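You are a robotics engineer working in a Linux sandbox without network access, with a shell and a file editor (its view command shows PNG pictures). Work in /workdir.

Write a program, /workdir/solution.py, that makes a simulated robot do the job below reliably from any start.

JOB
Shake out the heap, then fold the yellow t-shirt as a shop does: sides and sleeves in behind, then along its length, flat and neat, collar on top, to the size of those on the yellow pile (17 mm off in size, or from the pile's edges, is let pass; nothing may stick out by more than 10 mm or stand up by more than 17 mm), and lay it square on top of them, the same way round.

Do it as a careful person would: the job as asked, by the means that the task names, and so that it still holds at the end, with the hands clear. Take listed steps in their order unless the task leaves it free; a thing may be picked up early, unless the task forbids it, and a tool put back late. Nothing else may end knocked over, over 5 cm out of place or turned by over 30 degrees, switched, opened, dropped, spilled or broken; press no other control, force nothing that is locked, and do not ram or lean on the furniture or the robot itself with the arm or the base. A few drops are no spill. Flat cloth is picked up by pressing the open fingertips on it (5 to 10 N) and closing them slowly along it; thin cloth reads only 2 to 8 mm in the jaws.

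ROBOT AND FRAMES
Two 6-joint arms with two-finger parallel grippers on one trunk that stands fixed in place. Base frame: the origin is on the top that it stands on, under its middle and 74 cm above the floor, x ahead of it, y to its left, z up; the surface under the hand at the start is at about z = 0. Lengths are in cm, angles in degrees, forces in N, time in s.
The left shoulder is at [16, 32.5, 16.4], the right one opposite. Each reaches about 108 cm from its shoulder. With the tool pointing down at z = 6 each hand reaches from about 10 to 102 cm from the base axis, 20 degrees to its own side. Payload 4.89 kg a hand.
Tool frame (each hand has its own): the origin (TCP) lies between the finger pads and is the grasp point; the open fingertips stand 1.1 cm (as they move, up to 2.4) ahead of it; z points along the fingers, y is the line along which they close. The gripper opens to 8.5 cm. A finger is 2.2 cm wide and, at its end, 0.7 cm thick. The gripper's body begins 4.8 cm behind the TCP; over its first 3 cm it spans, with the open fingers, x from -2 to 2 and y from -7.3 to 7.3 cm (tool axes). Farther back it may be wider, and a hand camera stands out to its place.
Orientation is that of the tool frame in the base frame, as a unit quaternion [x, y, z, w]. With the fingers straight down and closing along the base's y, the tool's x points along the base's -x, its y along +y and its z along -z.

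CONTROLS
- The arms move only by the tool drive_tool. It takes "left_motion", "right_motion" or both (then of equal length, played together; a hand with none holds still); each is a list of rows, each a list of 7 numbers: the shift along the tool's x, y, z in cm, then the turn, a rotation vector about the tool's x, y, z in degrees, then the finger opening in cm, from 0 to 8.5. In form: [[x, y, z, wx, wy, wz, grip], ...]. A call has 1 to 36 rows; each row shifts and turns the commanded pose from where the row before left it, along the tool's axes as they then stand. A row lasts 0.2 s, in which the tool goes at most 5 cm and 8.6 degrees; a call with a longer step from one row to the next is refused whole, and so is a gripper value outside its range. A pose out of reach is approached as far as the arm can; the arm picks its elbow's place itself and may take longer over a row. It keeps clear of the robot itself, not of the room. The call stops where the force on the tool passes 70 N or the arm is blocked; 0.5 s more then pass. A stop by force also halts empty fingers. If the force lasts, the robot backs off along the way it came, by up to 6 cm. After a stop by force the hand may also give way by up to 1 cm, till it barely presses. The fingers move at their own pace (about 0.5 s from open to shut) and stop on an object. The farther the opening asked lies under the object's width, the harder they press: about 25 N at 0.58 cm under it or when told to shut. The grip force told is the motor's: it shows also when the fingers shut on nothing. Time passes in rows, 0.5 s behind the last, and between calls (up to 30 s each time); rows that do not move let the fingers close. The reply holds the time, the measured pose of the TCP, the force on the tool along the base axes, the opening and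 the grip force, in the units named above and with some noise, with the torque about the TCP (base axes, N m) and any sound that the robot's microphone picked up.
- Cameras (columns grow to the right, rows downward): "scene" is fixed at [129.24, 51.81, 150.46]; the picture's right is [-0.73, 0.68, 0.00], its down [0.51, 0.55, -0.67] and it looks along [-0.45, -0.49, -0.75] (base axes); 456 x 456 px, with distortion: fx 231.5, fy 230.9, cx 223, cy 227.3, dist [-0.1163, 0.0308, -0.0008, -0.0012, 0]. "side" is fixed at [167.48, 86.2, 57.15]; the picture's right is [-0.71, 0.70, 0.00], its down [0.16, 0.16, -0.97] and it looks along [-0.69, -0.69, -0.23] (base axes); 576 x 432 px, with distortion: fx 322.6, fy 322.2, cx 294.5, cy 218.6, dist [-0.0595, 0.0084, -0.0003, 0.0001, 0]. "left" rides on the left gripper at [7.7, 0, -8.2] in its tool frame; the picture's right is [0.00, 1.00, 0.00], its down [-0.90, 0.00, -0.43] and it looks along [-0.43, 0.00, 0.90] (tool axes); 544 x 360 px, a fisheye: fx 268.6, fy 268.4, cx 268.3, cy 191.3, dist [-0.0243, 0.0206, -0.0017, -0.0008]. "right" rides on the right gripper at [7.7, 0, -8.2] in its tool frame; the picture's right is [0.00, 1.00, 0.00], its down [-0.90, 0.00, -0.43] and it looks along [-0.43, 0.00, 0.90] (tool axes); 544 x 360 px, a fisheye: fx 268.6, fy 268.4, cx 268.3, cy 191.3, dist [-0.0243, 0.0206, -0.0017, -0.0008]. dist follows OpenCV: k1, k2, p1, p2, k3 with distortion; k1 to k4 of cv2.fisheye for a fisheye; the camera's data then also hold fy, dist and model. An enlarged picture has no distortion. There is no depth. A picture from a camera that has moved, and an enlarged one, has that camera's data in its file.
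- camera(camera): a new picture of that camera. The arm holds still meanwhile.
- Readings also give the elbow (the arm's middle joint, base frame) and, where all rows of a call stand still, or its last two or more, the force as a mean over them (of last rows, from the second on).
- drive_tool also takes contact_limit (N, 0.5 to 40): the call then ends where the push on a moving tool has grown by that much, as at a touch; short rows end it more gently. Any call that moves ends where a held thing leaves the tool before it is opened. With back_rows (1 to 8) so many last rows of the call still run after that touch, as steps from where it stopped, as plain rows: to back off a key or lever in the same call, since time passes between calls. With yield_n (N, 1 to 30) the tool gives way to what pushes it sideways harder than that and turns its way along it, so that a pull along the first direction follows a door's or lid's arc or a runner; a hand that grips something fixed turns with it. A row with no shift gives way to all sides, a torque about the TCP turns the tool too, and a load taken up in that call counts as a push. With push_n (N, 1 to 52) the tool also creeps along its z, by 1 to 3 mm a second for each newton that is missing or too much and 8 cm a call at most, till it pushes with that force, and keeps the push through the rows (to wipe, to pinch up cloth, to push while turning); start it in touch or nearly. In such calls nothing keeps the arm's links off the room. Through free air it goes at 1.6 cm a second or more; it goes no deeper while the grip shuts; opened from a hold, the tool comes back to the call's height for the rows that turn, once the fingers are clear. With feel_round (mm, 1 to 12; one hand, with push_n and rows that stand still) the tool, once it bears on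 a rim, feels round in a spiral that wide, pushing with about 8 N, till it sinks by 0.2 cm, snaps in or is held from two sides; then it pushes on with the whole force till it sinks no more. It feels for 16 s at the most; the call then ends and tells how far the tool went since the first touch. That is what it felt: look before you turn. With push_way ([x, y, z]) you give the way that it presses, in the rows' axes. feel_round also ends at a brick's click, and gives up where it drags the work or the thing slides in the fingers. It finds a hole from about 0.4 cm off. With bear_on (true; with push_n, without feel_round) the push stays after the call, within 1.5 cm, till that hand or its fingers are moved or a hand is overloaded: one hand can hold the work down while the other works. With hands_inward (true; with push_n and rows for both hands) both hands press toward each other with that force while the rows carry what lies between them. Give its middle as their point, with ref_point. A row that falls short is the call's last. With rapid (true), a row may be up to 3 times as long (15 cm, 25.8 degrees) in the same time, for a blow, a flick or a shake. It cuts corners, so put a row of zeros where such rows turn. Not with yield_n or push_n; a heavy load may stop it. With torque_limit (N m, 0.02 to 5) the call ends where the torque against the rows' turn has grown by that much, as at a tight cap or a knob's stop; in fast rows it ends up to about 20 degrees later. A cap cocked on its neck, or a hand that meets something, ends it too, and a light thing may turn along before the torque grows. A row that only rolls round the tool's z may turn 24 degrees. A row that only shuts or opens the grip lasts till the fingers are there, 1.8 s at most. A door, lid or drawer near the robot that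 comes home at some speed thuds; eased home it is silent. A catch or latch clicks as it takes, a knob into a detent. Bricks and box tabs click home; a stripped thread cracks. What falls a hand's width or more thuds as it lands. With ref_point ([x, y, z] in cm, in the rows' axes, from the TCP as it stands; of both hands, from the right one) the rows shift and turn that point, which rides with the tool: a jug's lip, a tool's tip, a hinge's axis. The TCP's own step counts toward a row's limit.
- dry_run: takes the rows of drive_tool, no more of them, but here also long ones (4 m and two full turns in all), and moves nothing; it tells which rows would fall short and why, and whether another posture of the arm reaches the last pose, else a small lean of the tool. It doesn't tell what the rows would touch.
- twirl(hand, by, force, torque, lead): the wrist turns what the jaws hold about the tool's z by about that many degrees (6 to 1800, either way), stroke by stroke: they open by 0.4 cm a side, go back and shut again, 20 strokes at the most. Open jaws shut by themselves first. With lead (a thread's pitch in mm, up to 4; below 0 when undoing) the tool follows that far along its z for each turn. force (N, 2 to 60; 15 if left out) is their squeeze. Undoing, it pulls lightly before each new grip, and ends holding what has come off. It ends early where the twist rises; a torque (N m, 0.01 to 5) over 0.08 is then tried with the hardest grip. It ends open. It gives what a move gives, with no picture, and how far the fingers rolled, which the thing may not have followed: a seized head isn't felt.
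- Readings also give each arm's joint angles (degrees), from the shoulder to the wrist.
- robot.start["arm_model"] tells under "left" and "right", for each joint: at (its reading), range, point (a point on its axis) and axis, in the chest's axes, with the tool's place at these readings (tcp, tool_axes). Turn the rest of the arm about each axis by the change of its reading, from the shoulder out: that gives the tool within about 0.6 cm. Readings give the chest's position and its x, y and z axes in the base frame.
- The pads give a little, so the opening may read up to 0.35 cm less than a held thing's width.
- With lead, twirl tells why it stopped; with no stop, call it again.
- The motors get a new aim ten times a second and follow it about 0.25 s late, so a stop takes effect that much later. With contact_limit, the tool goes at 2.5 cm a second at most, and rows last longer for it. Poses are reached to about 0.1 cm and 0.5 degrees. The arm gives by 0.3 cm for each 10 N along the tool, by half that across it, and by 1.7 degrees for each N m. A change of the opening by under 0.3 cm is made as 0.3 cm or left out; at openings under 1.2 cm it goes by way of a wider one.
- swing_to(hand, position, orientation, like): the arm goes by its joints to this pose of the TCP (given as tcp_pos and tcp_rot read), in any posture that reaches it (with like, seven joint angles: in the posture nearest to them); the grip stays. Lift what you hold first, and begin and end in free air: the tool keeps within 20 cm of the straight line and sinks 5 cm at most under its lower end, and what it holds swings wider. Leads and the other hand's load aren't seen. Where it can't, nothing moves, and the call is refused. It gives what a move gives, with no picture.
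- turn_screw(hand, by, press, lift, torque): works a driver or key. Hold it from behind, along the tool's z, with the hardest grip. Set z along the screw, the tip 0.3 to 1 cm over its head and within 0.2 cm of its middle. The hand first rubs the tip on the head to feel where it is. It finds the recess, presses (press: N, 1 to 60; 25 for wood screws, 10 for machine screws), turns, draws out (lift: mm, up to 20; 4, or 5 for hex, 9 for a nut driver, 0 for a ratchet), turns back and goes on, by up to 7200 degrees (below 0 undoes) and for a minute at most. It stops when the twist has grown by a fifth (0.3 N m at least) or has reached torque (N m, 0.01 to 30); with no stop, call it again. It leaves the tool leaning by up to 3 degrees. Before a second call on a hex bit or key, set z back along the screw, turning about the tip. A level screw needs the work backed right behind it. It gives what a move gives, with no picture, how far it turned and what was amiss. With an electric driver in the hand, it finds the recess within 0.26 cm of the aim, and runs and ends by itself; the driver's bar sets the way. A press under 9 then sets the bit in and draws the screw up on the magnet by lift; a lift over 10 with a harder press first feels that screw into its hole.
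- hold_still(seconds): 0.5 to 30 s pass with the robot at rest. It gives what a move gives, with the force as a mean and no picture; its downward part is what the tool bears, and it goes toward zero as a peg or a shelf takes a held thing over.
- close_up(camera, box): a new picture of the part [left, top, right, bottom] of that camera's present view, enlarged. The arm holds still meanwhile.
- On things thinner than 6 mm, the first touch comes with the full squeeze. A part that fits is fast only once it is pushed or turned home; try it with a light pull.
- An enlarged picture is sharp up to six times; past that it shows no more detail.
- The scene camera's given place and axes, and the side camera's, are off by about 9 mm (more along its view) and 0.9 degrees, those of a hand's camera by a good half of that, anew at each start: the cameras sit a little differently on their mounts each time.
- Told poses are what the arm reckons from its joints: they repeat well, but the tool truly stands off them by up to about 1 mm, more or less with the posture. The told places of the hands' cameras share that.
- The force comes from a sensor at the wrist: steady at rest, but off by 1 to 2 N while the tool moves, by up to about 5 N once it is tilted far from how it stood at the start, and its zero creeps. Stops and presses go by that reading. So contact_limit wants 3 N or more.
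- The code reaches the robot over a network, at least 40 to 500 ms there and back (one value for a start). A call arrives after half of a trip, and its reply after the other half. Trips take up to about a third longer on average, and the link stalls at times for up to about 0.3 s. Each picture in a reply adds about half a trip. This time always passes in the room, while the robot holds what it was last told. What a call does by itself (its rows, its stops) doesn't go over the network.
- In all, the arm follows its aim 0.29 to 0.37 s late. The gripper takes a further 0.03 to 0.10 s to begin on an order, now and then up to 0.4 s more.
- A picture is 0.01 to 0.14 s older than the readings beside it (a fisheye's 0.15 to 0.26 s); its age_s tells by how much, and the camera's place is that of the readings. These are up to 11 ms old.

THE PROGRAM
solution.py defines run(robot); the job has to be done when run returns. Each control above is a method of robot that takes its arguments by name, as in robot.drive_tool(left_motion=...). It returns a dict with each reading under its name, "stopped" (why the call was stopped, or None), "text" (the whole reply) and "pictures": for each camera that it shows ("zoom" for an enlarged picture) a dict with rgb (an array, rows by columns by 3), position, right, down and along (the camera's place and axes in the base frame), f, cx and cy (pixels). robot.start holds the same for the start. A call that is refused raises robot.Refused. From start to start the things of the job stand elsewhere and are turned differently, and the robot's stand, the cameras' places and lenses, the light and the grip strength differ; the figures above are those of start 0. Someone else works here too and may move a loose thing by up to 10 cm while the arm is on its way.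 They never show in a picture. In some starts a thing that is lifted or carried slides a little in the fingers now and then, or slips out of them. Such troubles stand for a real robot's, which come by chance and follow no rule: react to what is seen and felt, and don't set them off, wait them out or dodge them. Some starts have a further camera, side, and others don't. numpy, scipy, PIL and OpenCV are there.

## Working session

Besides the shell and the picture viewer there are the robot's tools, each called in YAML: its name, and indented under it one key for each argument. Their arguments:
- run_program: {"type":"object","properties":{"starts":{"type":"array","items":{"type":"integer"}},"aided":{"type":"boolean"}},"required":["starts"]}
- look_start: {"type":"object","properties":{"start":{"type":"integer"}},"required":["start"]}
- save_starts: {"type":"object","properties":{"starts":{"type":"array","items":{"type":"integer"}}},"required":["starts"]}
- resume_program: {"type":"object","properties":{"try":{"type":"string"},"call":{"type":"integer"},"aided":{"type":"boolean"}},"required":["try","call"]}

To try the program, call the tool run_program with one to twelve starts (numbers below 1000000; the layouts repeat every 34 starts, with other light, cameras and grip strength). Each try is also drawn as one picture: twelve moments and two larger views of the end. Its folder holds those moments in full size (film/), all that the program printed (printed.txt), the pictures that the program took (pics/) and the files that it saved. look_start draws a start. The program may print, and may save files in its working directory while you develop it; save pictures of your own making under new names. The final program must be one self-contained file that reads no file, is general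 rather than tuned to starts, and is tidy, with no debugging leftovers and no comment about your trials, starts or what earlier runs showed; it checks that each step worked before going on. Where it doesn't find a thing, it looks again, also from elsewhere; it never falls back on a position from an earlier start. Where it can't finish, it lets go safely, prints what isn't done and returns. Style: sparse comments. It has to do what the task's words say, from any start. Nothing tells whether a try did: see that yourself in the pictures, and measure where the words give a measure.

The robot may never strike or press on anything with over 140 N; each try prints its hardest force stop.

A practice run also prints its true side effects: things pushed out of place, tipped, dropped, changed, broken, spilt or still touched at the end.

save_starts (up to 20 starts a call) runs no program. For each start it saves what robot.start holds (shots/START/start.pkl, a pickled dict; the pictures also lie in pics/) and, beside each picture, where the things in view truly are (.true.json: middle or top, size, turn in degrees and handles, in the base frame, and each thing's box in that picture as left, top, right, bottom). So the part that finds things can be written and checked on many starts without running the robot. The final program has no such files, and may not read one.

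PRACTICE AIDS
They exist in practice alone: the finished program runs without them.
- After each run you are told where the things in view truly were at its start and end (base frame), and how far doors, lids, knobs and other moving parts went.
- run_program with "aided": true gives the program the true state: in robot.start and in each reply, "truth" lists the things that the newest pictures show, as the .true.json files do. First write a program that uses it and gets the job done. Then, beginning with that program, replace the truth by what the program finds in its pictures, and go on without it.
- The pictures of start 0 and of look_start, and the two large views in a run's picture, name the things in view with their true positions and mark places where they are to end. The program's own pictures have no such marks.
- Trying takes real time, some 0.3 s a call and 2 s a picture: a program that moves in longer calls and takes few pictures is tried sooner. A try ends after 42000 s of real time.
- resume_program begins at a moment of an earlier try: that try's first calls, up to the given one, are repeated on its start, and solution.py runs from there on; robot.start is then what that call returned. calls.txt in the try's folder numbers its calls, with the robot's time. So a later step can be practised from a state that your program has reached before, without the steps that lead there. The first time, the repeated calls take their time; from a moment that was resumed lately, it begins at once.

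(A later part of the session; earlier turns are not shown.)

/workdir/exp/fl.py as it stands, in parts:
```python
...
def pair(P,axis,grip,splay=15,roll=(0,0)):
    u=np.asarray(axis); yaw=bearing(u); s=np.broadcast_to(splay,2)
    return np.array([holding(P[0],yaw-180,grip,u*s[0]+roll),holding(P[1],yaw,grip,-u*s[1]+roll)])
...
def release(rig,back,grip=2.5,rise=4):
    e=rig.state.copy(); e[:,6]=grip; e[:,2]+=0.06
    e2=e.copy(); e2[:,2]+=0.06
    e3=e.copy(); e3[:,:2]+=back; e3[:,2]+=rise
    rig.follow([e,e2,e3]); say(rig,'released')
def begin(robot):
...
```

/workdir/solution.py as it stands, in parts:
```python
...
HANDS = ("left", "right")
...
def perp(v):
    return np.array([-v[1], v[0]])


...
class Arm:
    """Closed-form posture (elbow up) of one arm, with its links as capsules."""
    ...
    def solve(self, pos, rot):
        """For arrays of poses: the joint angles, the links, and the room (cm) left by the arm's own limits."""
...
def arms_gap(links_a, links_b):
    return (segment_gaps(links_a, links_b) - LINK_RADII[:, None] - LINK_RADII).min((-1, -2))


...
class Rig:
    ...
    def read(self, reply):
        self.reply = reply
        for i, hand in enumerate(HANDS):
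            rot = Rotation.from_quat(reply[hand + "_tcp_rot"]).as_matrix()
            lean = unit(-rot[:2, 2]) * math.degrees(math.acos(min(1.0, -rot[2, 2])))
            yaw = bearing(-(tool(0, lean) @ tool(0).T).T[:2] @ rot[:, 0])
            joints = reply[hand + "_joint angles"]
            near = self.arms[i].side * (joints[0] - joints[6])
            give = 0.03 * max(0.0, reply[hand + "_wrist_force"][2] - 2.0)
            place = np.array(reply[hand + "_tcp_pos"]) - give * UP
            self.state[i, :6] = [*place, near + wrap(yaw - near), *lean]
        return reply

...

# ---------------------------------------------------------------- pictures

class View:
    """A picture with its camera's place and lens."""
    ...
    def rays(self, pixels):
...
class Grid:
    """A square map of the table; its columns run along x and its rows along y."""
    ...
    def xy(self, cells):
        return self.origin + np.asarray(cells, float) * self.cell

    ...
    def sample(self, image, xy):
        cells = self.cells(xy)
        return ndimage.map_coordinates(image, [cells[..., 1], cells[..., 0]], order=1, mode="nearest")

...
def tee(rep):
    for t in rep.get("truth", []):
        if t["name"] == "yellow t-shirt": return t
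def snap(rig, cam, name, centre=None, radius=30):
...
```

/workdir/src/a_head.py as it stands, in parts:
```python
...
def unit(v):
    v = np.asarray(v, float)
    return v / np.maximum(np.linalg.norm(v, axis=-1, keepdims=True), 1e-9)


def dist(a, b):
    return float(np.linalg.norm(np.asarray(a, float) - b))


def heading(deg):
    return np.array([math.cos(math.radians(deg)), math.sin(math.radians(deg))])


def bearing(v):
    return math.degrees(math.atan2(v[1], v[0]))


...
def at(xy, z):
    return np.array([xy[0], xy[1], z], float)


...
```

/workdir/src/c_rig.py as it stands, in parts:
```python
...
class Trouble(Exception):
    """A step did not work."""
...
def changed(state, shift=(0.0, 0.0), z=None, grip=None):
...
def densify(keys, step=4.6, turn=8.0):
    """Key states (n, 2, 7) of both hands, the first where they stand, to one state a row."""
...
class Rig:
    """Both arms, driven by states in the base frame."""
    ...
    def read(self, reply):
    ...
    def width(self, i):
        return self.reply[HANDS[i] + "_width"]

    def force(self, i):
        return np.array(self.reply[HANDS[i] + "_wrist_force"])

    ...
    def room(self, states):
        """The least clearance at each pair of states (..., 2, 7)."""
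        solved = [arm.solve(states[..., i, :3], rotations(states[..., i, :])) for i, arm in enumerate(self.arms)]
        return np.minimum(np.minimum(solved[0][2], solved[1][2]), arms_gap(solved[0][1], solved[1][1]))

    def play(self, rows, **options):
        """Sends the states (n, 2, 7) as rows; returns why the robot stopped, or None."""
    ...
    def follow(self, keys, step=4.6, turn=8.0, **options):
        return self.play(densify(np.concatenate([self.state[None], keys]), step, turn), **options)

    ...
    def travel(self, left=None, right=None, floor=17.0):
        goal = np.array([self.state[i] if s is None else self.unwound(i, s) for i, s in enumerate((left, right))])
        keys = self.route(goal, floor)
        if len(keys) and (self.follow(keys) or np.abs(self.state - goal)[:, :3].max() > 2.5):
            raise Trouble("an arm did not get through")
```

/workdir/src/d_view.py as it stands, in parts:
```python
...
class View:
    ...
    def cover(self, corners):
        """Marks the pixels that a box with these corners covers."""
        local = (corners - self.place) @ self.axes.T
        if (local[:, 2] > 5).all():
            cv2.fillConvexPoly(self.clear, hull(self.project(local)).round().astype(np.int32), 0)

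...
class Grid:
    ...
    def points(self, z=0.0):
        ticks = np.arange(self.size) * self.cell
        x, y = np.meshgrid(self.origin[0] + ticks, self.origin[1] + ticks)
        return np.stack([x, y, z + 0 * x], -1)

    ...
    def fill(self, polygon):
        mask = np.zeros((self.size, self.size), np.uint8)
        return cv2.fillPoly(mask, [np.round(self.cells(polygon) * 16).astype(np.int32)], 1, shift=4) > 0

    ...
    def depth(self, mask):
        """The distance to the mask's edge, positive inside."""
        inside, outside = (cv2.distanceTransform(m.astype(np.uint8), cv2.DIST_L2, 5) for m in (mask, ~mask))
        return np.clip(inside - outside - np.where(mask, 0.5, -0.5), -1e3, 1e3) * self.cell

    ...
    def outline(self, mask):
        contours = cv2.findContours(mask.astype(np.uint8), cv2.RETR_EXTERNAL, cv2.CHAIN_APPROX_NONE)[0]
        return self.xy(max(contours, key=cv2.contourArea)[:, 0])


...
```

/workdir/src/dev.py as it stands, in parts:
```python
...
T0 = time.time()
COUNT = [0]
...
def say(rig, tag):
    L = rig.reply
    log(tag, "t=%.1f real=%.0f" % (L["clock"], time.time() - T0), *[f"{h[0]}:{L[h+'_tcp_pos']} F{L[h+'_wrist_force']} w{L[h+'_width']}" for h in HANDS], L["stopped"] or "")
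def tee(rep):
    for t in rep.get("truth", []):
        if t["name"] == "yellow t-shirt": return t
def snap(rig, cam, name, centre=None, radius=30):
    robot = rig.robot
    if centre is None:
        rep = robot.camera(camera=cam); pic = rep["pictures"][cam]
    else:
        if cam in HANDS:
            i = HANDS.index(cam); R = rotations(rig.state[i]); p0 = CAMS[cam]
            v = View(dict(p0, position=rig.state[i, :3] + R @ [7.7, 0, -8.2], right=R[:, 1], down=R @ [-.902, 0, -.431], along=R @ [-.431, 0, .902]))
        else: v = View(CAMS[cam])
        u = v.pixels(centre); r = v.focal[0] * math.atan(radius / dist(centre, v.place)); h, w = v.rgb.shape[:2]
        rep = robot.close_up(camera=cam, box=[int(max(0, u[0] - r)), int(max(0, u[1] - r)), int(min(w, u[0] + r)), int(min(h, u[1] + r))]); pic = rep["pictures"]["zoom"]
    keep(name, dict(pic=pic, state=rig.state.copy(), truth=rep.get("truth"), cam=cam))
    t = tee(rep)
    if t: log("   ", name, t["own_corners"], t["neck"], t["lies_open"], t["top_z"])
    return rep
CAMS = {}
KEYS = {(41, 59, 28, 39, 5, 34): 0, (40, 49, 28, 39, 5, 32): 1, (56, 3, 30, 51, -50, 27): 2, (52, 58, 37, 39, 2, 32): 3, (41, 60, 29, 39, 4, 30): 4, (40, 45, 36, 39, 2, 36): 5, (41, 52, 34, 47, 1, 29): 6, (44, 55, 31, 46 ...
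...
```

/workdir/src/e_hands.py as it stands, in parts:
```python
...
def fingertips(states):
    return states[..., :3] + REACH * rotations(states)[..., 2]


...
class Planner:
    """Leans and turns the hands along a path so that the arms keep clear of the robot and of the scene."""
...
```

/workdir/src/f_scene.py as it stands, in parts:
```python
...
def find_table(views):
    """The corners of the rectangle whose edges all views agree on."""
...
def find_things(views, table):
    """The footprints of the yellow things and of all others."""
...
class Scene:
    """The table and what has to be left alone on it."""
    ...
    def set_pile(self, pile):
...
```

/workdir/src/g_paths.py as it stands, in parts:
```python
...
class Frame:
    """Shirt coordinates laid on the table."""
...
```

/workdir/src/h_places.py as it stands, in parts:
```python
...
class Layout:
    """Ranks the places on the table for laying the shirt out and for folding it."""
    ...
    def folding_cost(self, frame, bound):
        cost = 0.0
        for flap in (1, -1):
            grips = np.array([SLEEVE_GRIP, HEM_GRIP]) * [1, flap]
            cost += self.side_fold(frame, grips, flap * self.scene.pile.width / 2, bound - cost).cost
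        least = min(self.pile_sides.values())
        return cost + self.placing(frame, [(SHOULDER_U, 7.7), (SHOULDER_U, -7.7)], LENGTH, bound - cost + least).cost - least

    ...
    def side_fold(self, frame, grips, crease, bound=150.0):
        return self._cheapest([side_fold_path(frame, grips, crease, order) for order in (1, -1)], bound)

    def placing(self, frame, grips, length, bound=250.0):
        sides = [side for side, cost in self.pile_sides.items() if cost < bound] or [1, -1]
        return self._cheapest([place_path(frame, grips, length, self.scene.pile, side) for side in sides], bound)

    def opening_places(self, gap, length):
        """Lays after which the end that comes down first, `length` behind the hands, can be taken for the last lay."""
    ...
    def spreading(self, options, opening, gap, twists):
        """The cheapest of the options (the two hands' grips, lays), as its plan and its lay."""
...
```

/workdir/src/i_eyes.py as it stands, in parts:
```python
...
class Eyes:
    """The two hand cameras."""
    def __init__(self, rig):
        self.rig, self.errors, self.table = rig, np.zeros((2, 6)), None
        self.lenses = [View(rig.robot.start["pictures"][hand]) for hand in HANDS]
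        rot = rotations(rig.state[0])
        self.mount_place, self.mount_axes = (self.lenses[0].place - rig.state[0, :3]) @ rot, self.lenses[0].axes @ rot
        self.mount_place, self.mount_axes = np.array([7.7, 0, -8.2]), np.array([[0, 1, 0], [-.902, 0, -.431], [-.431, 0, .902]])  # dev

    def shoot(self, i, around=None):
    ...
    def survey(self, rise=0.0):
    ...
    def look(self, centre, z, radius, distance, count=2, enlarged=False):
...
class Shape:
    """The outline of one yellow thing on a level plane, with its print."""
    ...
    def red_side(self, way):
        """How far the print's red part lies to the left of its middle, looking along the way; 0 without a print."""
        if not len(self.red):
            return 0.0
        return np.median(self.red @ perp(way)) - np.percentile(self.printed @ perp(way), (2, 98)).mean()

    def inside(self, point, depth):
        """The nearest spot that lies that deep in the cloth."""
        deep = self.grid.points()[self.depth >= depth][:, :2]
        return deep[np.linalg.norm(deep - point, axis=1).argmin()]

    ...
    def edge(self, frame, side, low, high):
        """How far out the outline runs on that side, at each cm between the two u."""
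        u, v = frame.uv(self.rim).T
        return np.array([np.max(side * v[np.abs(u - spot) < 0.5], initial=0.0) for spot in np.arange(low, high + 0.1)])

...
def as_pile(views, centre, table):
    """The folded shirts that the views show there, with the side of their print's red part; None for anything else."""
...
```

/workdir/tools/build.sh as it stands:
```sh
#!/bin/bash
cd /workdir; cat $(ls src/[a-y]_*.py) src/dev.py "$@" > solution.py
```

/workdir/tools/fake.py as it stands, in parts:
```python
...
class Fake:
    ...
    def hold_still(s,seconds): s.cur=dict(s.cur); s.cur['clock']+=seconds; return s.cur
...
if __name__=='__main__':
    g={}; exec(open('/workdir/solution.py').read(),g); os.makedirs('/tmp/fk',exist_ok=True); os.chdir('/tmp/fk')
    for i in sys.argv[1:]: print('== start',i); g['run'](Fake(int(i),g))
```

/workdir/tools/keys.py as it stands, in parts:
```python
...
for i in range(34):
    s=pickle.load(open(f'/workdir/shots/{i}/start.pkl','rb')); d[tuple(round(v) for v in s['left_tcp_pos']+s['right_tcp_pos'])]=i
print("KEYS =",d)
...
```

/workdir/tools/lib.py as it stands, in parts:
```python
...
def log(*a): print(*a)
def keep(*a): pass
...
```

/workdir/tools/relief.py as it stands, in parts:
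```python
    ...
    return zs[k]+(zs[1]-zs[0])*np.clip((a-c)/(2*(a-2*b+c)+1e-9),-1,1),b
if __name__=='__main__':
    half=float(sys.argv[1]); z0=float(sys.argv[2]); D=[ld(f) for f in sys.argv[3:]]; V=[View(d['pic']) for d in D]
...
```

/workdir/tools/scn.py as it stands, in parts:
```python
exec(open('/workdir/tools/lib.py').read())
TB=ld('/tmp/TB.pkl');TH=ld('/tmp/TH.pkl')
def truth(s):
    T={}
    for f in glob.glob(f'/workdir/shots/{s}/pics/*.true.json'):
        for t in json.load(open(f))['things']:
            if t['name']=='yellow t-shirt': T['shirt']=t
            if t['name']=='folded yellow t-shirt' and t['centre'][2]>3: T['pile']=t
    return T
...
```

```bash
cd /workdir; cat > src/j_work.py <<'E'


# ---------------------------------------------------------------- carrying out plans

PRESS, STIFFNESS = 7.0, 33.0


class Hands:
    """Pinches cloth and takes it through a plan's stages."""

    def __init__(self, rig):
        self.rig = rig

    def holding(self):
        return np.array([0.1 < self.rig.width(i) < 1.6 and self.rig.state[i, 6] == 0 for i in (0, 1)])

    def pinch(self, plan, used=(True, True)):
        """Presses the open fingertips on the cloth and closes them along it; tells whether the hands hold it."""
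        rig, used = self.rig, np.array(used)
        plan.states[:, ~used, 2] += 6
        rig.travel(*plan["above"][0])
        plan.states[..., 3] += 360 * np.round((rig.state[:, 3] - plan.states[0, :, 3]) / 360)
        above, goal = plan["above"][0], plan["pinch"][0]
        opening, lowest = above[0, 6], goal[:, 2] - 0.8
        goal[:, 6] = opening
        goal[:, 2] += 0.2 + 0.4 * np.sin(np.radians(np.hypot(goal[:, 4], goal[:, 5])))
        zero = np.array([rig.force(i)[2] for i in (0, 1)])
        for _ in range(8):
            rig.follow([goal], contact_limit=12)
            push = np.array([rig.force(i)[2] for i in (0, 1)]) - zero
            say(rig, "press %s" % push.round(1))  # dev
            off = used & (np.abs(push - PRESS) > 2.8)
            if not off.any():
                break
            heights = np.where(push < 1.5, np.minimum(goal[:, 2], rig.state[:, 2] - 0.3), rig.state[:, 2] + (push - PRESS) / STIFFNESS)
            goal = rig.state.copy()
            goal[off, 2] = np.maximum(heights, lowest)[off]
        rows = np.repeat(rig.state[None], 6, axis=0)
        rows[..., 6] = opening * np.array([0.8, 0.6, 0.4, 0.2, 0, 0])[:, None]
        rows[::2, :, :2] += [0.08 * heading(yaw) for yaw in rig.state[:, 3]]
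        rig.play(rows)
        say(rig, "pinched")  # dev
        if self.holding()[used].all():
            return True
        self.let_go()
        return False

    def move(self, keys, step=4.6, **options):
        """Follows the keys to their end, also where the cloth slips out of a hand."""
        rig = self.rig
        rows = densify(np.concatenate([rig.state[None], keys]), step)
        while len(rows):
            held = self.holding().sum()
            stopped = rig.play(rows, **options)
            say(rig, "moved")  # dev
            if not stopped:
                break
            if self.holding().sum() >= held:
                raise Trouble("the arms were stopped on their way")
            reached = np.abs(rows - rig.state)[..., :3].sum((1, 2)).argmin()
            rows = densify(np.concatenate([rig.state[None], rows[min(reached + 1, len(rows) - 1):]]))

    def stretch(self, plan, most=9.0):
        """Moves the hands apart till the cloth is taut and fits the rest of the plan to that; gives their distance."""
        rig, planned = self.rig, plan["stretch"][-1]
        left, right = fingertips(planned)
        apart = np.array([[1], [-1]]) * np.r_[unit(left - right), 0, 0, 0, 0] / 2
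        later = plan.states[np.flatnonzero(plan.stages == "stretch")[-1]:]
        widest = max([extra for extra in np.arange(0, most + 0.1, 1.5) if rig.room(planned + extra * apart) > 2.8], default=0)
        if self.holding().all():
            rig.follow([planned + widest * apart], contact_limit=4)
            say(rig, "stretched")  # dev
        gap = dist(*fingertips(rig.state)) - 0.9
        extra = gap - dist(left, right)
        if extra > 0:
            extra = max([share * extra for share in (0.25, 0.5, 0.75, 1) if rig.room(later + share * extra * apart).min() > 2.5], default=0)
        later += extra * apart
        return gap

    def shake(self, plan):
        down, up = plan["shake"]
        self.move([up])
        if self.holding().all():
            self.rig.follow([down, down, up, up, down, down, up], step=14, turn=24, rapid=True)
            say(self.rig, "shaken")  # dev

    def release(self, plan):
        self.rig.follow([plan[stage][-1] for stage in ("open", "wipe", "rise")], step=[0.06, 1.2, 4.6])
        say(self.rig, "released")  # dev

    def let_go(self):
        """Opens the fingers, low down if they hold cloth, and lifts them clear."""
        rig = self.rig
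        if self.holding().any():
            rig.follow([[changed(state, z=min(state[2], 15)) for state in rig.state]], contact_limit=8)
        opened = np.array([changed(state, (0, 0, 0.3), grip=max(state[6], 4.0)) for state in rig.state])
        rig.follow([opened, [changed(state, z=max(state[2], 12)) for state in opened]], step=[0.11, 4.6])


# ---------------------------------------------------------------- the job

class Job:
    def __init__(self, robot):
        self.rig = Rig(robot)
        self.eyes, self.hands = Eyes(self.rig), Hands(self.rig)
        self.todo = ["finding the shirt and the pile", "shaking the shirt out", "folding its sides in", "folding it onto the pile"]

    def find(self):
        """Surveys the table, and tells the pile from the heap."""
        for rise in (0, 5, -4):
            TAG[0] = "survey"  # dev
            try:
                views = self.eyes.survey(rise)
                table = MAP.fill(find_table(views))
                self.eyes.table = MAP.depth(table)
                yellow, others = find_things(views, table)
                yellow.sort(key=lambda mask: -mask.sum())
                centres = [MAP.points()[mask][:, :2].mean(0) for mask in yellow]
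                log("yellow", [(c.round(1).tolist(), m.sum() / 4) for c, m in zip(centres, yellow)], "others", [(MAP.points()[m][:, :2].mean(0).round().tolist(), m.sum() / 4) for m in others])  # dev
                for k, centre in enumerate(centres if len(centres) > 1 else []):
                    pile = self.see_pile(centre)
                    if pile:
                        self.scene = Scene(self.rig, table, others)
                        self.scene.set_pile(pile)
                        self.place = centres[k == 0]
                        return
            except Trouble as trouble:
                print("Looking again:", trouble)
        raise Trouble("the heap and the yellow pile were not both found")

    def see_pile(self, centre):
        TAG[0] = "pile"  # dev
        return as_pile(self.eyes.look(centre, 5.0, 19.0, 38.0, enlarged=True), centre, self.eyes.table)

    def see_shirt(self, radius=31.0):
        """The shirt's outline, looked for farther around where it isn't wholly in view."""
        TAG[0] = "shirt"  # dev
        pile, shape = self.scene.pile, None
        for wider in (0, 8, 20):
            views = self.eyes.look(self.place, 0.5, radius + wider, min(60.0, 15 + 1.25 * (radius + wider)), enlarged=wider < 20)
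            for view in views:
                view.cover(np.array([at(corner, z) for corner in pile.corners(1.2) for z in (0.0, pile.top)]))
            try:
                shape = Shape(views, self.place, 0.5, self.eyes.table, np.any([~self.scene.table, *self.scene.others], axis=0))
            except Trouble:
                continue
            self.place = shape.centre
            log("shape", shape.centre.round(1), "area", round(shape.area), "cut", round(shape.cut, 3), "red", len(shape.red))  # dev
            if shape.cut < 0.02 or wider:
                break
        if shape is None:
            raise Trouble("the shirt is not to be seen")
        return shape

    def spread(self):
        """Hangs the shirt by its tips, then by its hem, till it lies flat and face down; gives its outline and frame."""
        shunned, hem_tries, radius = [], 0, 22.0
        for cycle in range(12):
            budget(cycle)  # dev
            shape, radius = self.see_shirt(radius), 31.0
            frame, miss = shape.hem(reach=10)
            u, v = frame.uv(shape.rim).T
            armpits = [u[side * v > HALF_WIDTH + 1.5].max(initial=0) for side in (1, -1)]
            face = -1 if shape.red_side(-frame.axes[0]) * self.scene.pile.red_side > 0 else 1
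            log("hem", frame.origin.round(1), round(frame.angle, 1), "miss", round(miss, 2), "top", u.min().round(1), "reach", v.max().round(1), v.min().round(1), "armpits", np.round(armpits, 1), "face", face, shape.red_side(-frame.axes[0]))  # dev
            plan = NO_PLAN
            if miss < 0.6:
                if u.min() < 2 and min(v.max(), -v.min()) > 17.5 and not len(shape.red):
                    frame = shape.hem(reach=21, angles=[frame.angle])[0]
                    if self.layout.folding_cost(frame, 300) < 300:
                        return shape, frame
                if hem_tries < 3 and max(armpits) < 21.5:
                    plan, lay = self.by_the_hem(shape, frame, face)
            hem_tries = hem_tries + 1 if plan.cost < np.inf else 0
            if not hem_tries:
                plan, lay = self.by_the_tips(shape, shunned)
            log("plan", "hem" if hem_tries else "tips", round(plan.cost, 1), plan.twists, "lay", lay.end.round(), round(bearing(lay.way)), lay.side, "pinch", plan["pinch"].round(1).tolist())  # dev
            if not self.hands.pinch(plan):
                shunned = [] if hem_tries or shunned else [fingertips(plan["pinch"][0])[:, :2]]
                continue
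            self.hands.move(plan["lift"])
            gap = self.hands.stretch(plan)
            log("gap", round(gap, 1))  # dev
            if hem_tries != 1:
                self.hands.shake(plan)
            self.hands.move(np.concatenate([plan["shake"][-1:], plan["lay"]]), step=3)
            by_sleeves = abs(gap - SLEEVE_SPAN) < 3.5 or not self.hands.holding().all()
            shunned = [] if hem_tries or by_sleeves else [fingertips(self.rig.state)[:, :2]]
            self.hands.release(plan)
            self.place = lay.end - (20 if hem_tries else 13) * lay.way
        raise Trouble("the shirt does not come to lie flat")

    def by_the_hem(self, shape, frame, face):
        corners = [shape.inside(frame.xy((LENGTH - 2.3, side * (HALF_WIDTH - 1.8))), 1.5) for side in (1, -1)]
        options = [(corners[::side], self.layout.folding[side * face]) for side in (1, -1)]
        return self.layout.spreading(options, 3.5, HEM_SPAN, FLIPS)

    def by_the_tips(self, shape, shunned):
        """Plans to hang the shirt by the two tips of its outline that lie farthest apart."""
        pairs = sorted(itertools.combinations(shape.corners(), 2), key=lambda pair: -dist(pair[0][0], pair[1][0]) - 4 * (pair[0][1] + pair[1][1]))
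        lays = self.layout.opening_places(SLEEVE_SPAN, 32)
        for (a, _), (b, _) in pairs[:12]:
            if not any(max(min(dist(tip, spot) for spot in spots) for tip in (a, b)) < 6 for spots in shunned):
                tips = [shape.inside(tip, 1.1) for tip in (a, b)]
                plan, lay = self.layout.spreading([(tips[::order], lays) for order in (1, -1)], 3.0, SLEEVE_SPAN, TWISTS)
                if lay:
                    return plan, lay
        raise Trouble("no two tips of the shirt are within reach")

    def fold_sides(self, shape, frame):
        """Folds one side in, then the other; gives the strip's outline and frame."""
        half, halves = self.scene.pile.width / 2, [HALF_WIDTH, HALF_WIDTH]
        for k, side in enumerate((1, -1)):
            for attempt in range(4):
                u, v = frame.uv(shape.rim).T
                out = side * v - half
                needed = [out[u < 22].max() > 2.2, out[u > 30].max() > 2.2]
                log("side", side, "frame", frame.origin.round(1), round(frame.angle, 1), "edge", shape.edge(frame, side, 2, 40)[::2].round(1), needed)  # dev
                if not any(needed):
                    break
                if attempt == 3:
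                    raise Trouble("a side of the shirt stays out")
                self.fold_side(shape, frame, side, half - 0.55, needed)
                self.place = frame.xy((LENGTH / 2, 0))
                shape = self.see_shirt(28.0)
                fits = [shape.hem([*halves[:k], reach, *halves[k + 1:]], angles=[frame.angle]) for reach in (half, HALF_WIDTH)]
                frame, miss = min(fits, key=lambda fit: fit[1])
                log("refit", [round(fit[1], 2) for fit in fits])  # dev
                if miss > 1.0:
                    raise Trouble("the shirt has lost its shape")
            halves[k] = half
            frame = self.squared(shape, frame, [1, -1][:k + 1], half)
        widths = shape.edge(frame, 1, 4, 40) + shape.edge(frame, -1, 4, 40)
        log("strip", frame.origin.round(1), round(frame.angle, 1), widths[::2].round(1))  # dev
        return shape, frame

    @staticmethod
    def squared(shape, frame, sides, half):
        """The frame that runs along the folded edges."""
        offsets = np.mean([side * (shape.edge(frame, side, 5, 39) - half) for side in sides], axis=0)
        slope, offset = np.polyfit(np.arange(5, 40), offsets, 1)
        return Frame(frame.xy((0, offset)), frame.angle + math.degrees(slope))

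    def fold_side(self, shape, frame, side, crease, needed):
        u, v = frame.uv(shape.rim).T
        k = np.argmax(np.where(u < 22, side * v - 0.45 * u, -np.inf))
        tip = np.array([u[k], v[k]])
        sleeve = frame.uv(shape.inside(frame.xy(tip + 1.5 * unit([14, side * 15] - tip)), 1.1))
        hem = np.array([LENGTH - 1.8, side * (np.median(shape.edge(frame, side, 37, 39)) - 1.1)])
        grips = np.where(np.array(needed)[:, None], [sleeve, hem], np.array([SLEEVE_GRIP, HEM_GRIP]) * [1, side])
        plan = self.layout.side_fold(frame, grips, side * crease, 250)
        if plan is NO_PLAN:
            raise Trouble("a side of the shirt is out of reach")
        has_hem = frame.uv(plan["pinch"][0, :, :2])[:, 0] > 25
        log("fold", grips.round(1).tolist(), round(plan.cost, 1), plan["pinch"].round(1).tolist(), plan["fold"][-1].round(1).tolist())  # dev
        if self.hands.pinch(plan, np.where(has_hem, needed[1], needed[0])):
            self.hands.move(plan["fold"], step=3.5)
            self.hands.release(plan)

    def stack(self, shape, frame):
        """Lifts the strip by its shoulders and lays it on the pile, the collar over the hem."""
        pile = self.see_pile(self.scene.pile.centre)
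        if pile:
            self.scene.set_pile(pile)
        for attempt in range(3):
            u = frame.uv(shape.rim)[:, 0]
            frame, length = Frame(frame.xy((u.min(), 0)), frame.angle), np.median(shape.edge(Frame(frame.origin, frame.angle - 90), 1, -7, 7)) - u.min()
            grips = [(SHOULDER_U + 0.4 * attempt, side * (shape.edge(frame, side, 4, 7).mean() - 1.8)) for side in (1, -1)]
            plan = self.layout.placing(frame, grips, length)
            if plan is NO_PLAN:
                raise Trouble("the pile is out of reach with the shirt")
            log("stack", round(length, 1), np.round(grips, 1).tolist(), round(plan.cost, 1), plan["pinch"].round(1).tolist(), plan["lay"][-1].round(1).tolist())  # dev
            if self.hands.pinch(plan):
                break
            shape = self.see_shirt(28.0)
            frame = self.squared(shape, shape.hem([self.scene.pile.width / 2] * 2, 30, [frame.angle])[0], [1, -1], 0)
        else:
            raise Trouble("the shirt's shoulders cannot be picked up")
        self.hands.move(plan["lift"], step=4)
        self.rig.robot.hold_still(seconds=0.6)
        self.hands.move(plan["lay"], step=3)
        self.hands.release(plan)

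    def check(self):
        pile = self.scene.pile
        TAG[0] = "final"  # dev
        views = self.eyes.look(pile.centre, pile.top + 2, 19.0, 38.0, enlarged=True)
        self.eyes.look(pile.centre, pile.top + 2, 19.0, 38.0, enlarged=True, count=1)  # dev
        keep("pilebox", vars(pile))  # dev

    def do(self):
        self.find()
        self.layout = Layout(Planner(self.rig, self.scene))
        self.todo.pop(0)
        shape, frame = self.spread()
        self.todo.pop(0)
        shape, frame = self.fold_sides(shape, frame)
        self.todo.pop(0)
        self.stack(shape, frame)
        self.check()
        self.todo.pop(0)


def run(robot):
    job = Job(robot)
    try:
        job.do()
    except (Trouble, robot.Refused) as trouble:
        log("TROUBLE", trouble)  # dev
        job.hands.let_go()
        print(f"Stopped: {trouble}. Not done: {', '.join(job.todo)}.")
E
python3 - <<'E'
p='/workdir/src/dev.py'; s=open(p).read()
i=s.index('def snap(')
j=s.index('CAMS = {}')
s=s[:i]+'''TAG = ["x"]
def tell(rep):
    t = tee(rep)
    if t: log("   ", COUNT[0], TAG[0], t["own_corners"], t["neck"], t["lies_open"], t["top_z"], "real=%.0f" % (time.time() - T0))
def budget(cycle):
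    if time.time() - T0 > LIMIT[0]: raise Trouble("dev budget")
LIMIT = [2400]
'''+s[j:]
open(p,'w').write(s)
p='/workdir/src/i_eyes.py'; s=open(p).read()
s=s.replace('''        self.mount_place, self.mount_axes = np.array([7.7, 0, -8.2]), np.array([[0, 1, 0], [-.902, 0, -.431], [-.431, 0, .902]])  # dev\n''','')
open(p,'w').write(s)
E
cat tools/lib.py | head -8
```

```text
import glob,pickle,re,sys,os,json,time
for _f in sorted(glob.glob('/workdir/src/[a-y]_*.py')): exec(compile(open(_f).read(),_f,'exec'))
def ld(f): return pickle.load(open(f,'rb'))
def log(*a): print(*a)
def keep(*a): pass
np.set_printoptions(linewidth=200,suppress=True,precision=2)
def grid(tiles,cols,path='/workdir/view/g.png'):
    h=max(t.shape[0] for t in tiles);w=max(t.shape[1] for t in tiles);out=[]
```

```bash
cd /workdir; cat > tools/sim.py <<'E'
"""kinematic fake with a crude renderer"""
import pickle,sys,os,json,glob,time,traceback
G={}; exec(compile(open('/workdir/solution.py').read(),'/workdir/solution.py','exec'),G); globals().update({k:v for k,v in G.items() if not k.startswith('__')})
G['keep']=lambda *a:None
VERB=os.environ.get('V','1')
G['log']=lambda *a:print(*a) if VERB!='0' else None
G['say']=(lambda *a:None) if VERB!='2' else G['say']
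ld=lambda f:pickle.load(open(f,'rb'))
TB=ld('/tmp/TB.pkl');TH=ld('/tmp/TH.pkl')
rng=np.random.default_rng(1)
NO=cv2.GaussianBlur(rng.normal(0,1,(1024,1024)).astype('f4'),(0,0),1.5); NO/=NO.std()
BIG=cv2.GaussianBlur(rng.normal(0,1,(1024,1024)).astype('f4'),(0,0),9); BIG/=BIG.std()
def tex(T,xy,cell=0.12): return cv2.remap(T,((xy/cell)%1023).astype('f4'),None,cv2.INTER_LINEAR)
def truth(s):
    T={}
    for f in glob.glob(f'/workdir/shots/{s}/pics/*.true.json'):
        for t in json.load(open(f))['things']:
            if t['name']=='yellow t-shirt': T['shirt']=t
            if t['name']=='folded yellow t-shirt' and t['centre'][2]>3: T['pile']=t
    return T
SURVEYS=[0,1,2,9,12,15,17,18,20,27,28,32]
UG=Grid((20,0),40,0.1)
class Fake:
    Refused=RuntimeError
    def __init__(s,i):
        s.start=ld(f'/workdir/shots/{i}/start.pkl'); s.cur=dict(s.start); T=truth(i); s.arms={h:Arm(s.start,h) for h in HANDS}
        c=np.array(T['shirt']['centre'][:2]); k=min(SURVEYS,key=lambda k:dist(truth(k)['shirt']['centre'][:2],c))
        s.table=MAP.fill(TB[k]); s.others=np.any([s.table&False]+list(TH[k][1]),0)
        s.pile=Frame(np.array(T['pile']['centre'][:2]),T['pile']['yaw']+270)
        oc=np.array(T['shirt']['own_corners'])[2:,:2]; m=oc.mean(0); s.frame=Frame(m,bearing(oc[0]-oc[1])); d=dist(*oc)/2+1
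        s.poly=np.array([(d,0),(4,7),(-4,7),(-d,0),(-4,-7),(4,-7)]); s.kind='heap'; s.face=(-1)**i; s.print=None
        s.P={h:np.array(s.start[h+'_tcp_pos'],float) for h in HANDS}; s.R={h:Rotation.from_quat(s.start[h+'_tcp_rot']).as_matrix() for h in HANDS}
        s.g={h:8.5 for h in HANDS}; s.held={h:False for h in HANDS}; s.trail=[]; s.awake=0; s.minroom=99
    def tips(s): return np.array([s.P[h]+2.4*s.R[h][:,2] for h in HANDS])
    def drive_tool(s,**kw):
        s.cur=dict(s.cur,stopped=None); n=max(len(kw.get(h+'_motion',[])) for h in HANDS); assert 0<n<=36
        for k in range(n):
            was=any(s.held.values())
            for h in HANDS:
                if h+'_motion' not in kw: continue
                r=kw[h+'_motion'][k]; m=3 if kw.get('rapid') else 1
                assert np.linalg.norm(r[:3])<=5*m and np.linalg.norm(r[3:6])<=8.6*m and 0<=r[6]<=8.5,r
                s.P[h]=s.P[h]+s.R[h]@np.array(r[:3]); s.R[h]=s.R[h]@Rotation.from_rotvec(r[3:6],degrees=True).as_matrix()
                if r[6]==0 and s.g[h]>0: s.held[h]=s.tips()[HANDS.index(h),2]<2; s.pinched=s.tips()[:,:2]; s.trail=[]
                if r[6]>0: s.held[h]=False
                s.g[h]=r[6]
            sol=[s.arms[h].solve(s.P[h],s.R[h]) for h in HANDS]; s.minroom=min(s.minroom,sol[0][2],sol[1][2],arms_gap(sol[0][1],sol[1][1]))
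            if was: s.trail.append(s.tips()[:,:2]); s.awake+=.2
            if was and not any(s.held.values()): s.released()
            if kw.get('contact_limit')==4:
                span={'heap':43,'rect':30.5,'flat':30.5}.get(s.kind,30); t=s.tips(); over=dist(*t)-span
                if over>0:
                    for h,sg in zip(HANDS,(-1,1)): s.P[h]=s.P[h]+sg*over/2*unit(t[0]-t[1])
                    s.cur['stopped']='touch'; break
        for h in HANDS:
            R=s.R[h]; low=s.P[h][2]+2.38*R[2,2]-1.1*abs(R[2,0]); F=max(0,0.3-low)*33; j=s.arms[h].solve(s.P[h],R)[0]
            s.cur.update({h+'_tcp_pos':np.round(s.P[h]+[0,0,.03*F],2).tolist(),h+'_tcp_rot':list(Rotation.from_matrix(R).as_quat()),h+'_width':0.3 if s.held[h] else s.g[h],h+'_joint angles':[j[0],j[1],0,*j[2:]],h+'_wrist_force':[0,0,round(F,1)]})
        s.cur['clock']+=n*.2+.7
        return s.cur
    def released(s):
        L,R=s.trail[-1]; mid=(L+R)/2; way=unit(perp(L-R)); way*=np.sign(way@(mid-np.mean(s.trail[-6],0)))
        if s.kind=='heap':
            s.frame=Frame(mid+10*way,bearing(-way)); s.kind='rect'; H=[(9.5,0),(9.5,22.5),(12,21),(17,16),(41.5,16)]
            s.poly=np.array(H+[(u,-v) for u,v in H[::-1]]); s.print=(9.5,14,-s.face)
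        elif s.kind in('rect','flat') and (s.frame.uv(s.pinched)[:,0]>30).all():
            sg=np.sign(s.frame.uv(s.pinched[0])[1]); s.frame=Frame(mid-39.2*way,bearing(way)); s.face*=sg*np.sign(s.frame.uv(L)[1])
            s.poly=OUTLINE.copy(); s.kind='flat'; s.print=(9,15,1) if s.face<0 else None
        elif s.kind in('flat','fold1'):
            a,b=s.frame.uv(s.pinched),s.frame.uv(s.trail[-1]); sg=np.sign(a[0,1]); cr=(sg*(a[:,1]+b[:,1])/2-1.25+.55).mean()
            m=UG.fill(s.poly)&(sg*UG.points()[...,1]<cr); s.poly=UG.outline(m)[::3]; s.kind={'flat':'fold1','fold1':'fold2'}[s.kind]
        elif s.kind=='fold2': s.kind='done'; s.poly=s.poly*0; print('   placed at',s.pile.uv(s.trail[-1]).round(1).tolist())
        else: print('   ?? unexpected release',s.kind)
        print('   FAKE ->',s.kind,s.frame.origin.round(1),round(s.frame.angle,1),'face',s.face)
    def hold_still(s,seconds): s.cur=dict(s.cur); s.cur['clock']+=seconds; return s.cur
    def render(s,pic,shape):
        v=View(dict(pic,rgb=np.zeros((*shape,3),'u1'))); rays=v.rays(np.stack(np.meshgrid(np.arange(shape[1]),np.arange(shape[0])),-1))
        hit=lambda z:(v.place+rays*((z-v.place[2])/np.minimum(rays[...,2:],-1e-3)))[...,:2]
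        xy=hit(0); im=np.array([90,80,70.])*(1+.1*tex(BIG,hit(-74),.5))[...,None]
        on=MAP.sample(s.table,xy)>.5; im[on]=(np.array([170,155,135.])*(1+.02*tex(NO,xy)+.035*tex(BIG,xy,.2))[...,None])[on]
        on=MAP.sample(s.others,xy)>.5; im[on]=(np.array([150,160,170.])*(1+.3*np.sign(tex(NO,xy,.5)))[...,None])[on]
        def cloth(uv,on,pr):
            im[on]=(np.array([200,160,65.])*(1+.05*tex(NO,uv))[...,None])[on]
            if pr:
                p=on&(uv[...,0]>pr[0])&(uv[...,0]<pr[1])&(abs(uv[...,1])<6); chk=(1+.4*np.sign(np.sin(uv[...,0]*4)*np.sin(uv[...,1]*4)))[...,None]
                im[p]=(np.array([110,110,125.])*chk)[p]; p&=abs(uv[...,1]-2.2*pr[2])<1.2; im[p]=(np.array([170,90,70.])*chk)[p]
        if s.kind!='done':
            uv=s.frame.uv(hit(.4)); cloth(uv,UG.sample(UG.fill(s.poly),uv)>.5,s.print)
        if s.kind=='heap':
            for z in (2,4,6,8): uv=s.frame.uv(hit(z)); cloth(uv+z*7,np.linalg.norm(uv,axis=-1)<7.5-.6*z,None)
        for z in (1,2,3,4,5): uv=s.pile.uv(hit(z)); cloth(uv,(abs(uv)<[11.45,9.45]).all(-1),(1,8,1) if z==5 else None)
        return dict(pic,rgb=np.clip(im,0,255).astype('u1'))
    def pic(s,h):
        R=s.R[h]; return dict(s.start['pictures'][h],position=s.P[h]+R@[7.7,0,-8.2],right=R[:,1],down=R@[-.902,0,-.431],along=R@[-.431,0,.902])
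    def camera(s,camera): return {'pictures':{camera:s.render(s.pic(camera),(360,544))}}
    def close_up(s,camera,box):
        p=s.pic(camera); v=View(p); q=v.rays([box[:2],box[2:],(box[0],box[3]),(box[2],box[1])])@v.axes.T; q=q[:,:2]/q[:,2:]; lo,hi=q.min(0),q.max(0); f=540/(hi-lo).max()
        p=dict(p,f=f,fy=f,cx=-lo[0]*f,cy=-lo[1]*f,model=None); return {'pictures':{'zoom':s.render(p,tuple(((hi-lo)*f).astype(int)[::-1]))}}
if __name__=='__main__':
    os.makedirs('/tmp/fk',exist_ok=True); os.chdir('/tmp/fk')
    for i in sys.argv[1:]:
        print('== start',i); t=time.time(); f=Fake(int(i))
        try: G['run'](f)
        except Exception: traceback.print_exc()
        print('== end',i,f.kind,'clock %.0f awake %.0f minroom %.1f cpu %.0f'%(f.cur['clock'],f.awake,f.minroom,time.time()-t),flush=True)
E
tools/build.sh; V=2 timeout 550 python3 tools/sim.py 2 2>&1 | cut -c1-260
```

```text
== start 2
calibration 3520 3260 2195 0.0003 [-0.    0.01  0.   -0.01 -0.   -0.   -0.   -0.02  0.01  0.01  0.    0.  ]
table 267.04554627537726 [[-17.0, -71.0], [64.0, -71.0], [64.0, 48.0], [-17.0, 48.0]]
yellow [([33.0, -47.8], np.float64(501.75)), ([34.6, -11.3], np.float64(201.25))] others [([51.0, 31.0], np.float64(587.0))]
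as_pile 5.000312064294121 0.0038082421524450183 1.0190565550959532 (18.799999237060547, 22.999998092651367) 2120 0.0
pile [ 33.28 -47.03] -0.0 23.000000000000004 18.800000000000004 5.000312064294121 -2.200000000000003
layout {1: np.float64(3.420405646627327), -1: inf} {1: [([53.0, -7.0], -15, np.float64(4.9)), ([61.0, -2.0], 0, np.float64(8.8)), ([53.0, -15.0], -15, np.float64(9.7)), ([45.0, 13.0], 75, np.float64(10.0)), ([47.0, -24.0], -60, np.float64(13.9)), ([48.0, 8.0],
shape [ 34.4 -11.1] area 213 cut 0.0 red 0
hem [ -0.1 -23.4] 9.1 miss 1.61 top 28.2 reach 16.8 -3.5 armpits [0. 0.] face 1 0.0
plan tips 9.3 (0, 0) lay [ 35. -23.] -90 1 pinch [[[29.6, -3.1, 2.4, -58.8, -5.2, 8.6, 0.0], [39.4, -19.3, 2.4, 121.2, 5.2, -8.6, 0.0]]]
press [4.2 4.1] t=24.6 real=40 l:[29.56, -3.11, 2.83] F[0, 0, np.float64(4.2)] w3.0 r:[39.36, -19.31, 2.83] F[0, 0, np.float64(4.1)] w3.0 
press [4.2 7. ] t=25.5 real=40 l:[29.56, -3.11, 2.83] F[0, 0, np.float64(4.2)] w3.0 r:[39.36, -19.31, 2.83] F[0, 0, np.float64(7.0)] w3.0 
pinched t=27.4 real=40 l:[29.56, -3.11, 2.83] F[0, 0, np.float64(4.2)] w0.3 r:[39.36, -19.31, 2.83] F[0, 0, np.float64(7.0)] w0.3 
moved t=32.9 real=40 l:[44.79, 22.13, 46.29] F[0, 0, 0] w0.3 r:[25.0, 22.33, 46.34] F[0, 0, 0] w0.3 
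stretched t=34.6 real=40 l:[55.53, 21.81, 45.78] F[0, 0, 0] w0.3 r:[14.1, 21.59, 45.9] F[0, 0, 0] w0.3 touch
gap 42.1
moved t=35.5 real=40 l:[55.08, 21.8, 45.79] F[0, 0, 0] w0.3 r:[14.56, 21.59, 45.9] F[0, 0, 0] w0.3 
shaken t=37.6 real=40 l:[55.08, 21.81, 45.78] F[0, 0, 0] w0.3 r:[14.55, 21.59, 45.89] F[0, 0, 0] w0.3 
moved t=43.3 real=40 l:[56.45, -23.25, 3.44] F[0, 0, 0] w0.3 r:[13.77, -22.42, 3.28] F[0, 0, 0] w0.3 
   FAKE -> rect [ 35.  -33.2] 90.0 face 1
released t=45.8 real=40 l:[56.24, -25.54, 9.42] F[0, 0, 0] w3.0 r:[13.36, -24.54, 9.11] F[0, 0, 0] w3.0 
shape [35.  -8.4] area 1075 cut 0.0 red 294
hem [ 35.  -33.3] 90.0 miss 0.04 top 9.6 reach 22.0 -22.0 armpits [15.2 15.2] face 1 2.2984189798811485
plan hem 6.2 (0, 0) lay [53. -7.] -15 1 pinch [[[20.8, 6.0, 2.4, 0.0, 0.0, 0.0, 0.0], [49.2, 6.0, 2.4, 180.0, 10.0, -0.0, 0.0]]]
press [2.7 4.3] t=60.8 real=42 l:[20.8, 5.95, 2.68] F[0, 0, np.float64(2.7)] w3.5 r:[49.2, 5.95, 2.83] F[0, 0, np.float64(4.3)] w3.5 
press [7.  4.3] t=61.7 real=42 l:[20.8, 5.95, 2.68] F[0, 0, np.float64(7.0)] w3.5 r:[49.2, 5.95, 2.83] F[0, 0, np.float64(4.3)] w3.5 
pinched t=63.6 real=42 l:[20.8, 5.95, 2.68] F[0, 0, np.float64(7.0)] w0.3 r:[49.2, 5.95, 2.83] F[0, 0, np.float64(4.3)] w0.3 
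moved t=67.9 real=42 l:[12.34, 17.45, 46.33] F[0, 0, 0] w0.3 r:[5.46, -8.25, 46.38] F[0, 0, 0] w0.3 
stretched t=69.0 real=42 l:[13.03, 19.61, 46.35] F[0, 0, 0] w0.3 r:[4.87, -10.43, 46.41] F[0, 0, 0] w0.3 touch
gap 29.6
moved t=74.9 real=42 l:[57.39, 7.03, 3.39] F[0, 0, 0] w0.3 r:[49.42, -21.91, 3.44] F[0, 0, 0] w0.3 
   FAKE -> flat [15.5  2.9] -15.0 face 1.0
released t=76.8 real=42 l:[59.86, 6.6, 9.39] F[0, 0, 0] w3.0 r:[51.83, -22.55, 9.44] F[0, 0, 0] w3.0 
shape [35.4 -2.4] area 1405 cut 0.0 red 0
hem [15.4  3. ] 344.9 miss 0.03 top 0.1 reach 24.2 -24.1 armpits [17.6 17.7] face 1 0.0
side 1 frame [15.5  2.9] 345.0 edge [10.  14.3 18.3 22.2 24.2 23.2 21.9 20.8 19.4 16.  16.  15.9 16.  15.9
 15.9 15.9 15.9 16.  16.  16. ] [np.True_, np.True_]
fold [[10.0, 22.8], [39.7, 14.9]] 1.4 [[[31.0, 22.4, 2.4, -15.0, -4.8, 1.3, 0.0], [57.6, 7.0, 2.4, 165.0, 9.7, -2.6, 0.0]]] [[23.9, -4.3, 3.7, -15.0, -11.3, -22.9, 0.0], [54.5, -4.5, 3.6, 165.0, 1.9, -31.6, 0.0]]
press [4.1 4.2] t=90.4 real=45 l:[31.01, 22.37, 2.77] F[0, 0, np.float64(4.1)] w2.5 r:[57.64, 7.04, 2.83] F[0, 0, np.float64(4.2)] w2.5 
press [7.  4.2] t=91.3 real=45 l:[31.01, 22.37, 2.76] F[0, 0, np.float64(7.0)] w2.5 r:[57.64, 7.04, 2.83] F[0, 0, np.float64(4.2)] w2.5 
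pinched t=93.2 real=45 l:[31.01, 22.37, 2.76] F[0, 0, np.float64(7.0)] w0.3 r:[57.64, 7.04, 2.83] F[0, 0, np.float64(4.2)] w0.3 
moved t=96.3 real=45 l:[23.87, -4.34, 3.63] F[0, 0, 0] w0.3 r:[54.53, -4.54, 3.56] F[0, 0, 0] w0.3 
   FAKE -> fold1 [15.5  2.9] -15.0 face 1.0
released t=99.0 real=45 l:[23.28, -6.56, 9.77] F[0, 0, 0] w2.5 r:[53.69, -6.89, 9.6] F[0, 0, 0] w2.5 
shape [34.4 -6.7] area 1061 cut 0.0 red 0
refit [np.float32(0.2), np.float32(1.59)]
side 1 frame [15.3  2.7] 345.0 edge [9. 9. 9. 9. 9. 9. 9. 9. 9. 9. 9. 9. 9. 9. 9. 9. 9. 9. 9. 9.] [np.False_, np.False_]
side -1 frame [15.2  2.3] 345.0 edge [ 9.2 13.4 17.4 21.2 23.4 22.4 21.3 20.1 19.  15.2 15.2 15.3 15.2 15.2
 15.3 15.3 15.2 15.2 15.3 15.3] [np.True_, np.True_]
fold [[10.3, -22.0], [39.7, -14.2]] 2.1 [[[19.5, -21.6, 2.4, 165.0, 9.7, -2.6, 0.0], [49.9, -21.7, 2.4, 165.0, 9.7, -2.6, 0.0]]] [[25.4, 3.7, 3.6, 165.0, -3.2, 26.7, 0.0], [52.6, -11.4, 3.6, 165.0, 17.4, 26.4, 0.0]]
press [4.3 4.3] t=110.6 real=47 l:[19.49, -21.62, 2.83] F[0, 0, np.float64(4.3)] w2.5 r:[49.91, -21.67, 2.83] F[0, 0, np.float64(4.3)] w2.5 
pinched t=112.5 real=47 l:[19.49, -21.62, 2.83] F[0, 0, np.float64(4.3)] w0.3 r:[49.91, -21.67, 2.83] F[0, 0, np.float64(4.3)] w0.3 
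moved t=115.6 real=47 l:[25.43, 3.72, 3.51] F[0, 0, 0] w0.3 r:[52.63, -11.43, 3.56] F[0, 0, 0] w0.3 
   FAKE -> fold2 [15.5  2.9] -15.0 face 1.0
released t=117.7 real=47 l:[25.89, 6.16, 9.49] F[0, 0, 0] w2.5 r:[53.32, -8.85, 9.5] F[0, 0, 0] w2.5 
shape [35.6 -2.8] area 743 cut 0.0 red 0
refit [np.float32(0.18), np.float32(1.62)]
side -1 frame [15.4  2.7] 344.8 edge [9.1 9.2 9.1 9.1 9.1 9.2 9.1 9.1 9.1 9.1 9.1 9.1 9.  9.  9.  9.1 9.1 9.
 9.  9. ] [np.False_, np.False_]
strip [15.4  2.6] 345.0 [18.  18.  18.1 18.  18.1 18.  18.  18.1 18.  18.  18.  18.  18.  18.1
 18.1 18.1 18.  18.  18.1]
as_pile 5.000408797874115 0.0033809266751632094 1.0185812356979407 (19.0, 23.0) 2074 0.0
pile [ 33.38 -47.13] -0.0 23.000000000000004 19.000000000000007 5.000408797874115 -2.200000000000003
stack 41.4 [[2.6, 7.2], [2.6, -7.2]] 4.3 [[[19.8, 8.9, 2.8, -105.0, 2.6, 9.7, 0.0], [16.0, -5.1, 2.9, 75.0, -3.9, -14.5, 0.0]]] [[42.8, -39.5, 8.9, -90.0, 25.0, 25.0, 0.0], [43.2, -54.1, 8.8, 90.0, 35.0, -10.0, 0.0]]
press [0 0] t=135.5 real=51 l:[19.79, 8.9, 3.11] F[0, 0, 0] w3.5 r:[16.02, -5.14, 3.17] F[0, 0, 0] w3.5 
press [0.9 0.6] t=136.4 real=51 l:[19.79, 8.9, 2.83] F[0, 0, np.float64(0.9)] w3.5 r:[16.02, -5.14, 2.88] F[0, 0, np.float64(0.6)] w3.5 
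press [10.8 10.5] t=137.3 real=51 l:[19.79, 8.9, 2.83] F[0, 0, np.float64(10.8)] w3.5 r:[16.02, -5.14, 2.88] F[0, 0, np.float64(10.5)] w3.5 
press [7. 7.] t=138.2 real=51 l:[19.79, 8.9, 2.83] F[0, 0, np.float64(7.0)] w3.5 r:[16.02, -5.14, 2.88] F[0, 0, np.float64(7.0)] w3.5 
pinched t=140.1 real=51 l:[19.79, 8.9, 2.83] F[0, 0, np.float64(7.0)] w0.3 r:[16.02, -5.14, 2.88] F[0, 0, np.float64(7.0)] w0.3 
moved t=147.0 real=51 l:[37.21, -38.85, 48.56] F[0, 0, 0] w0.3 r:[37.61, -54.08, 48.94] F[0, 0, 0] w0.3 
moved t=152.5 real=51 l:[42.8, -39.45, 8.93] F[0, 0, 0] w0.3 r:[43.18, -54.05, 8.82] F[0, 0, 0] w0.3 
   placed at [[-8.4, -6.7], [-8.4, 6.6]]
   FAKE -> done [15.5  2.9] -15.0 face 1.0
released t=154.6 real=51 l:[45.79, -39.27, 14.26] F[0, 0, 0] w1.6 r:[46.18, -54.05, 14.22] F[0, 0, 0] w1.6 
== end 2 done clock 161 awake 39 minroom 3.0 cpu 53
```

```bash
cd /workdir; mkdir -p /tmp/fo; cp solution.py /tmp/sol_a.py; (for s in $(seq 0 33); do echo $s; done | xargs -P2 -I{} sh -c 'timeout 600 python3 tools/sim.py {} > /tmp/fo/{}.txt 2>&1') > /dev/null 2>&1 &
sleep 1; echo started
```

```text
started
```

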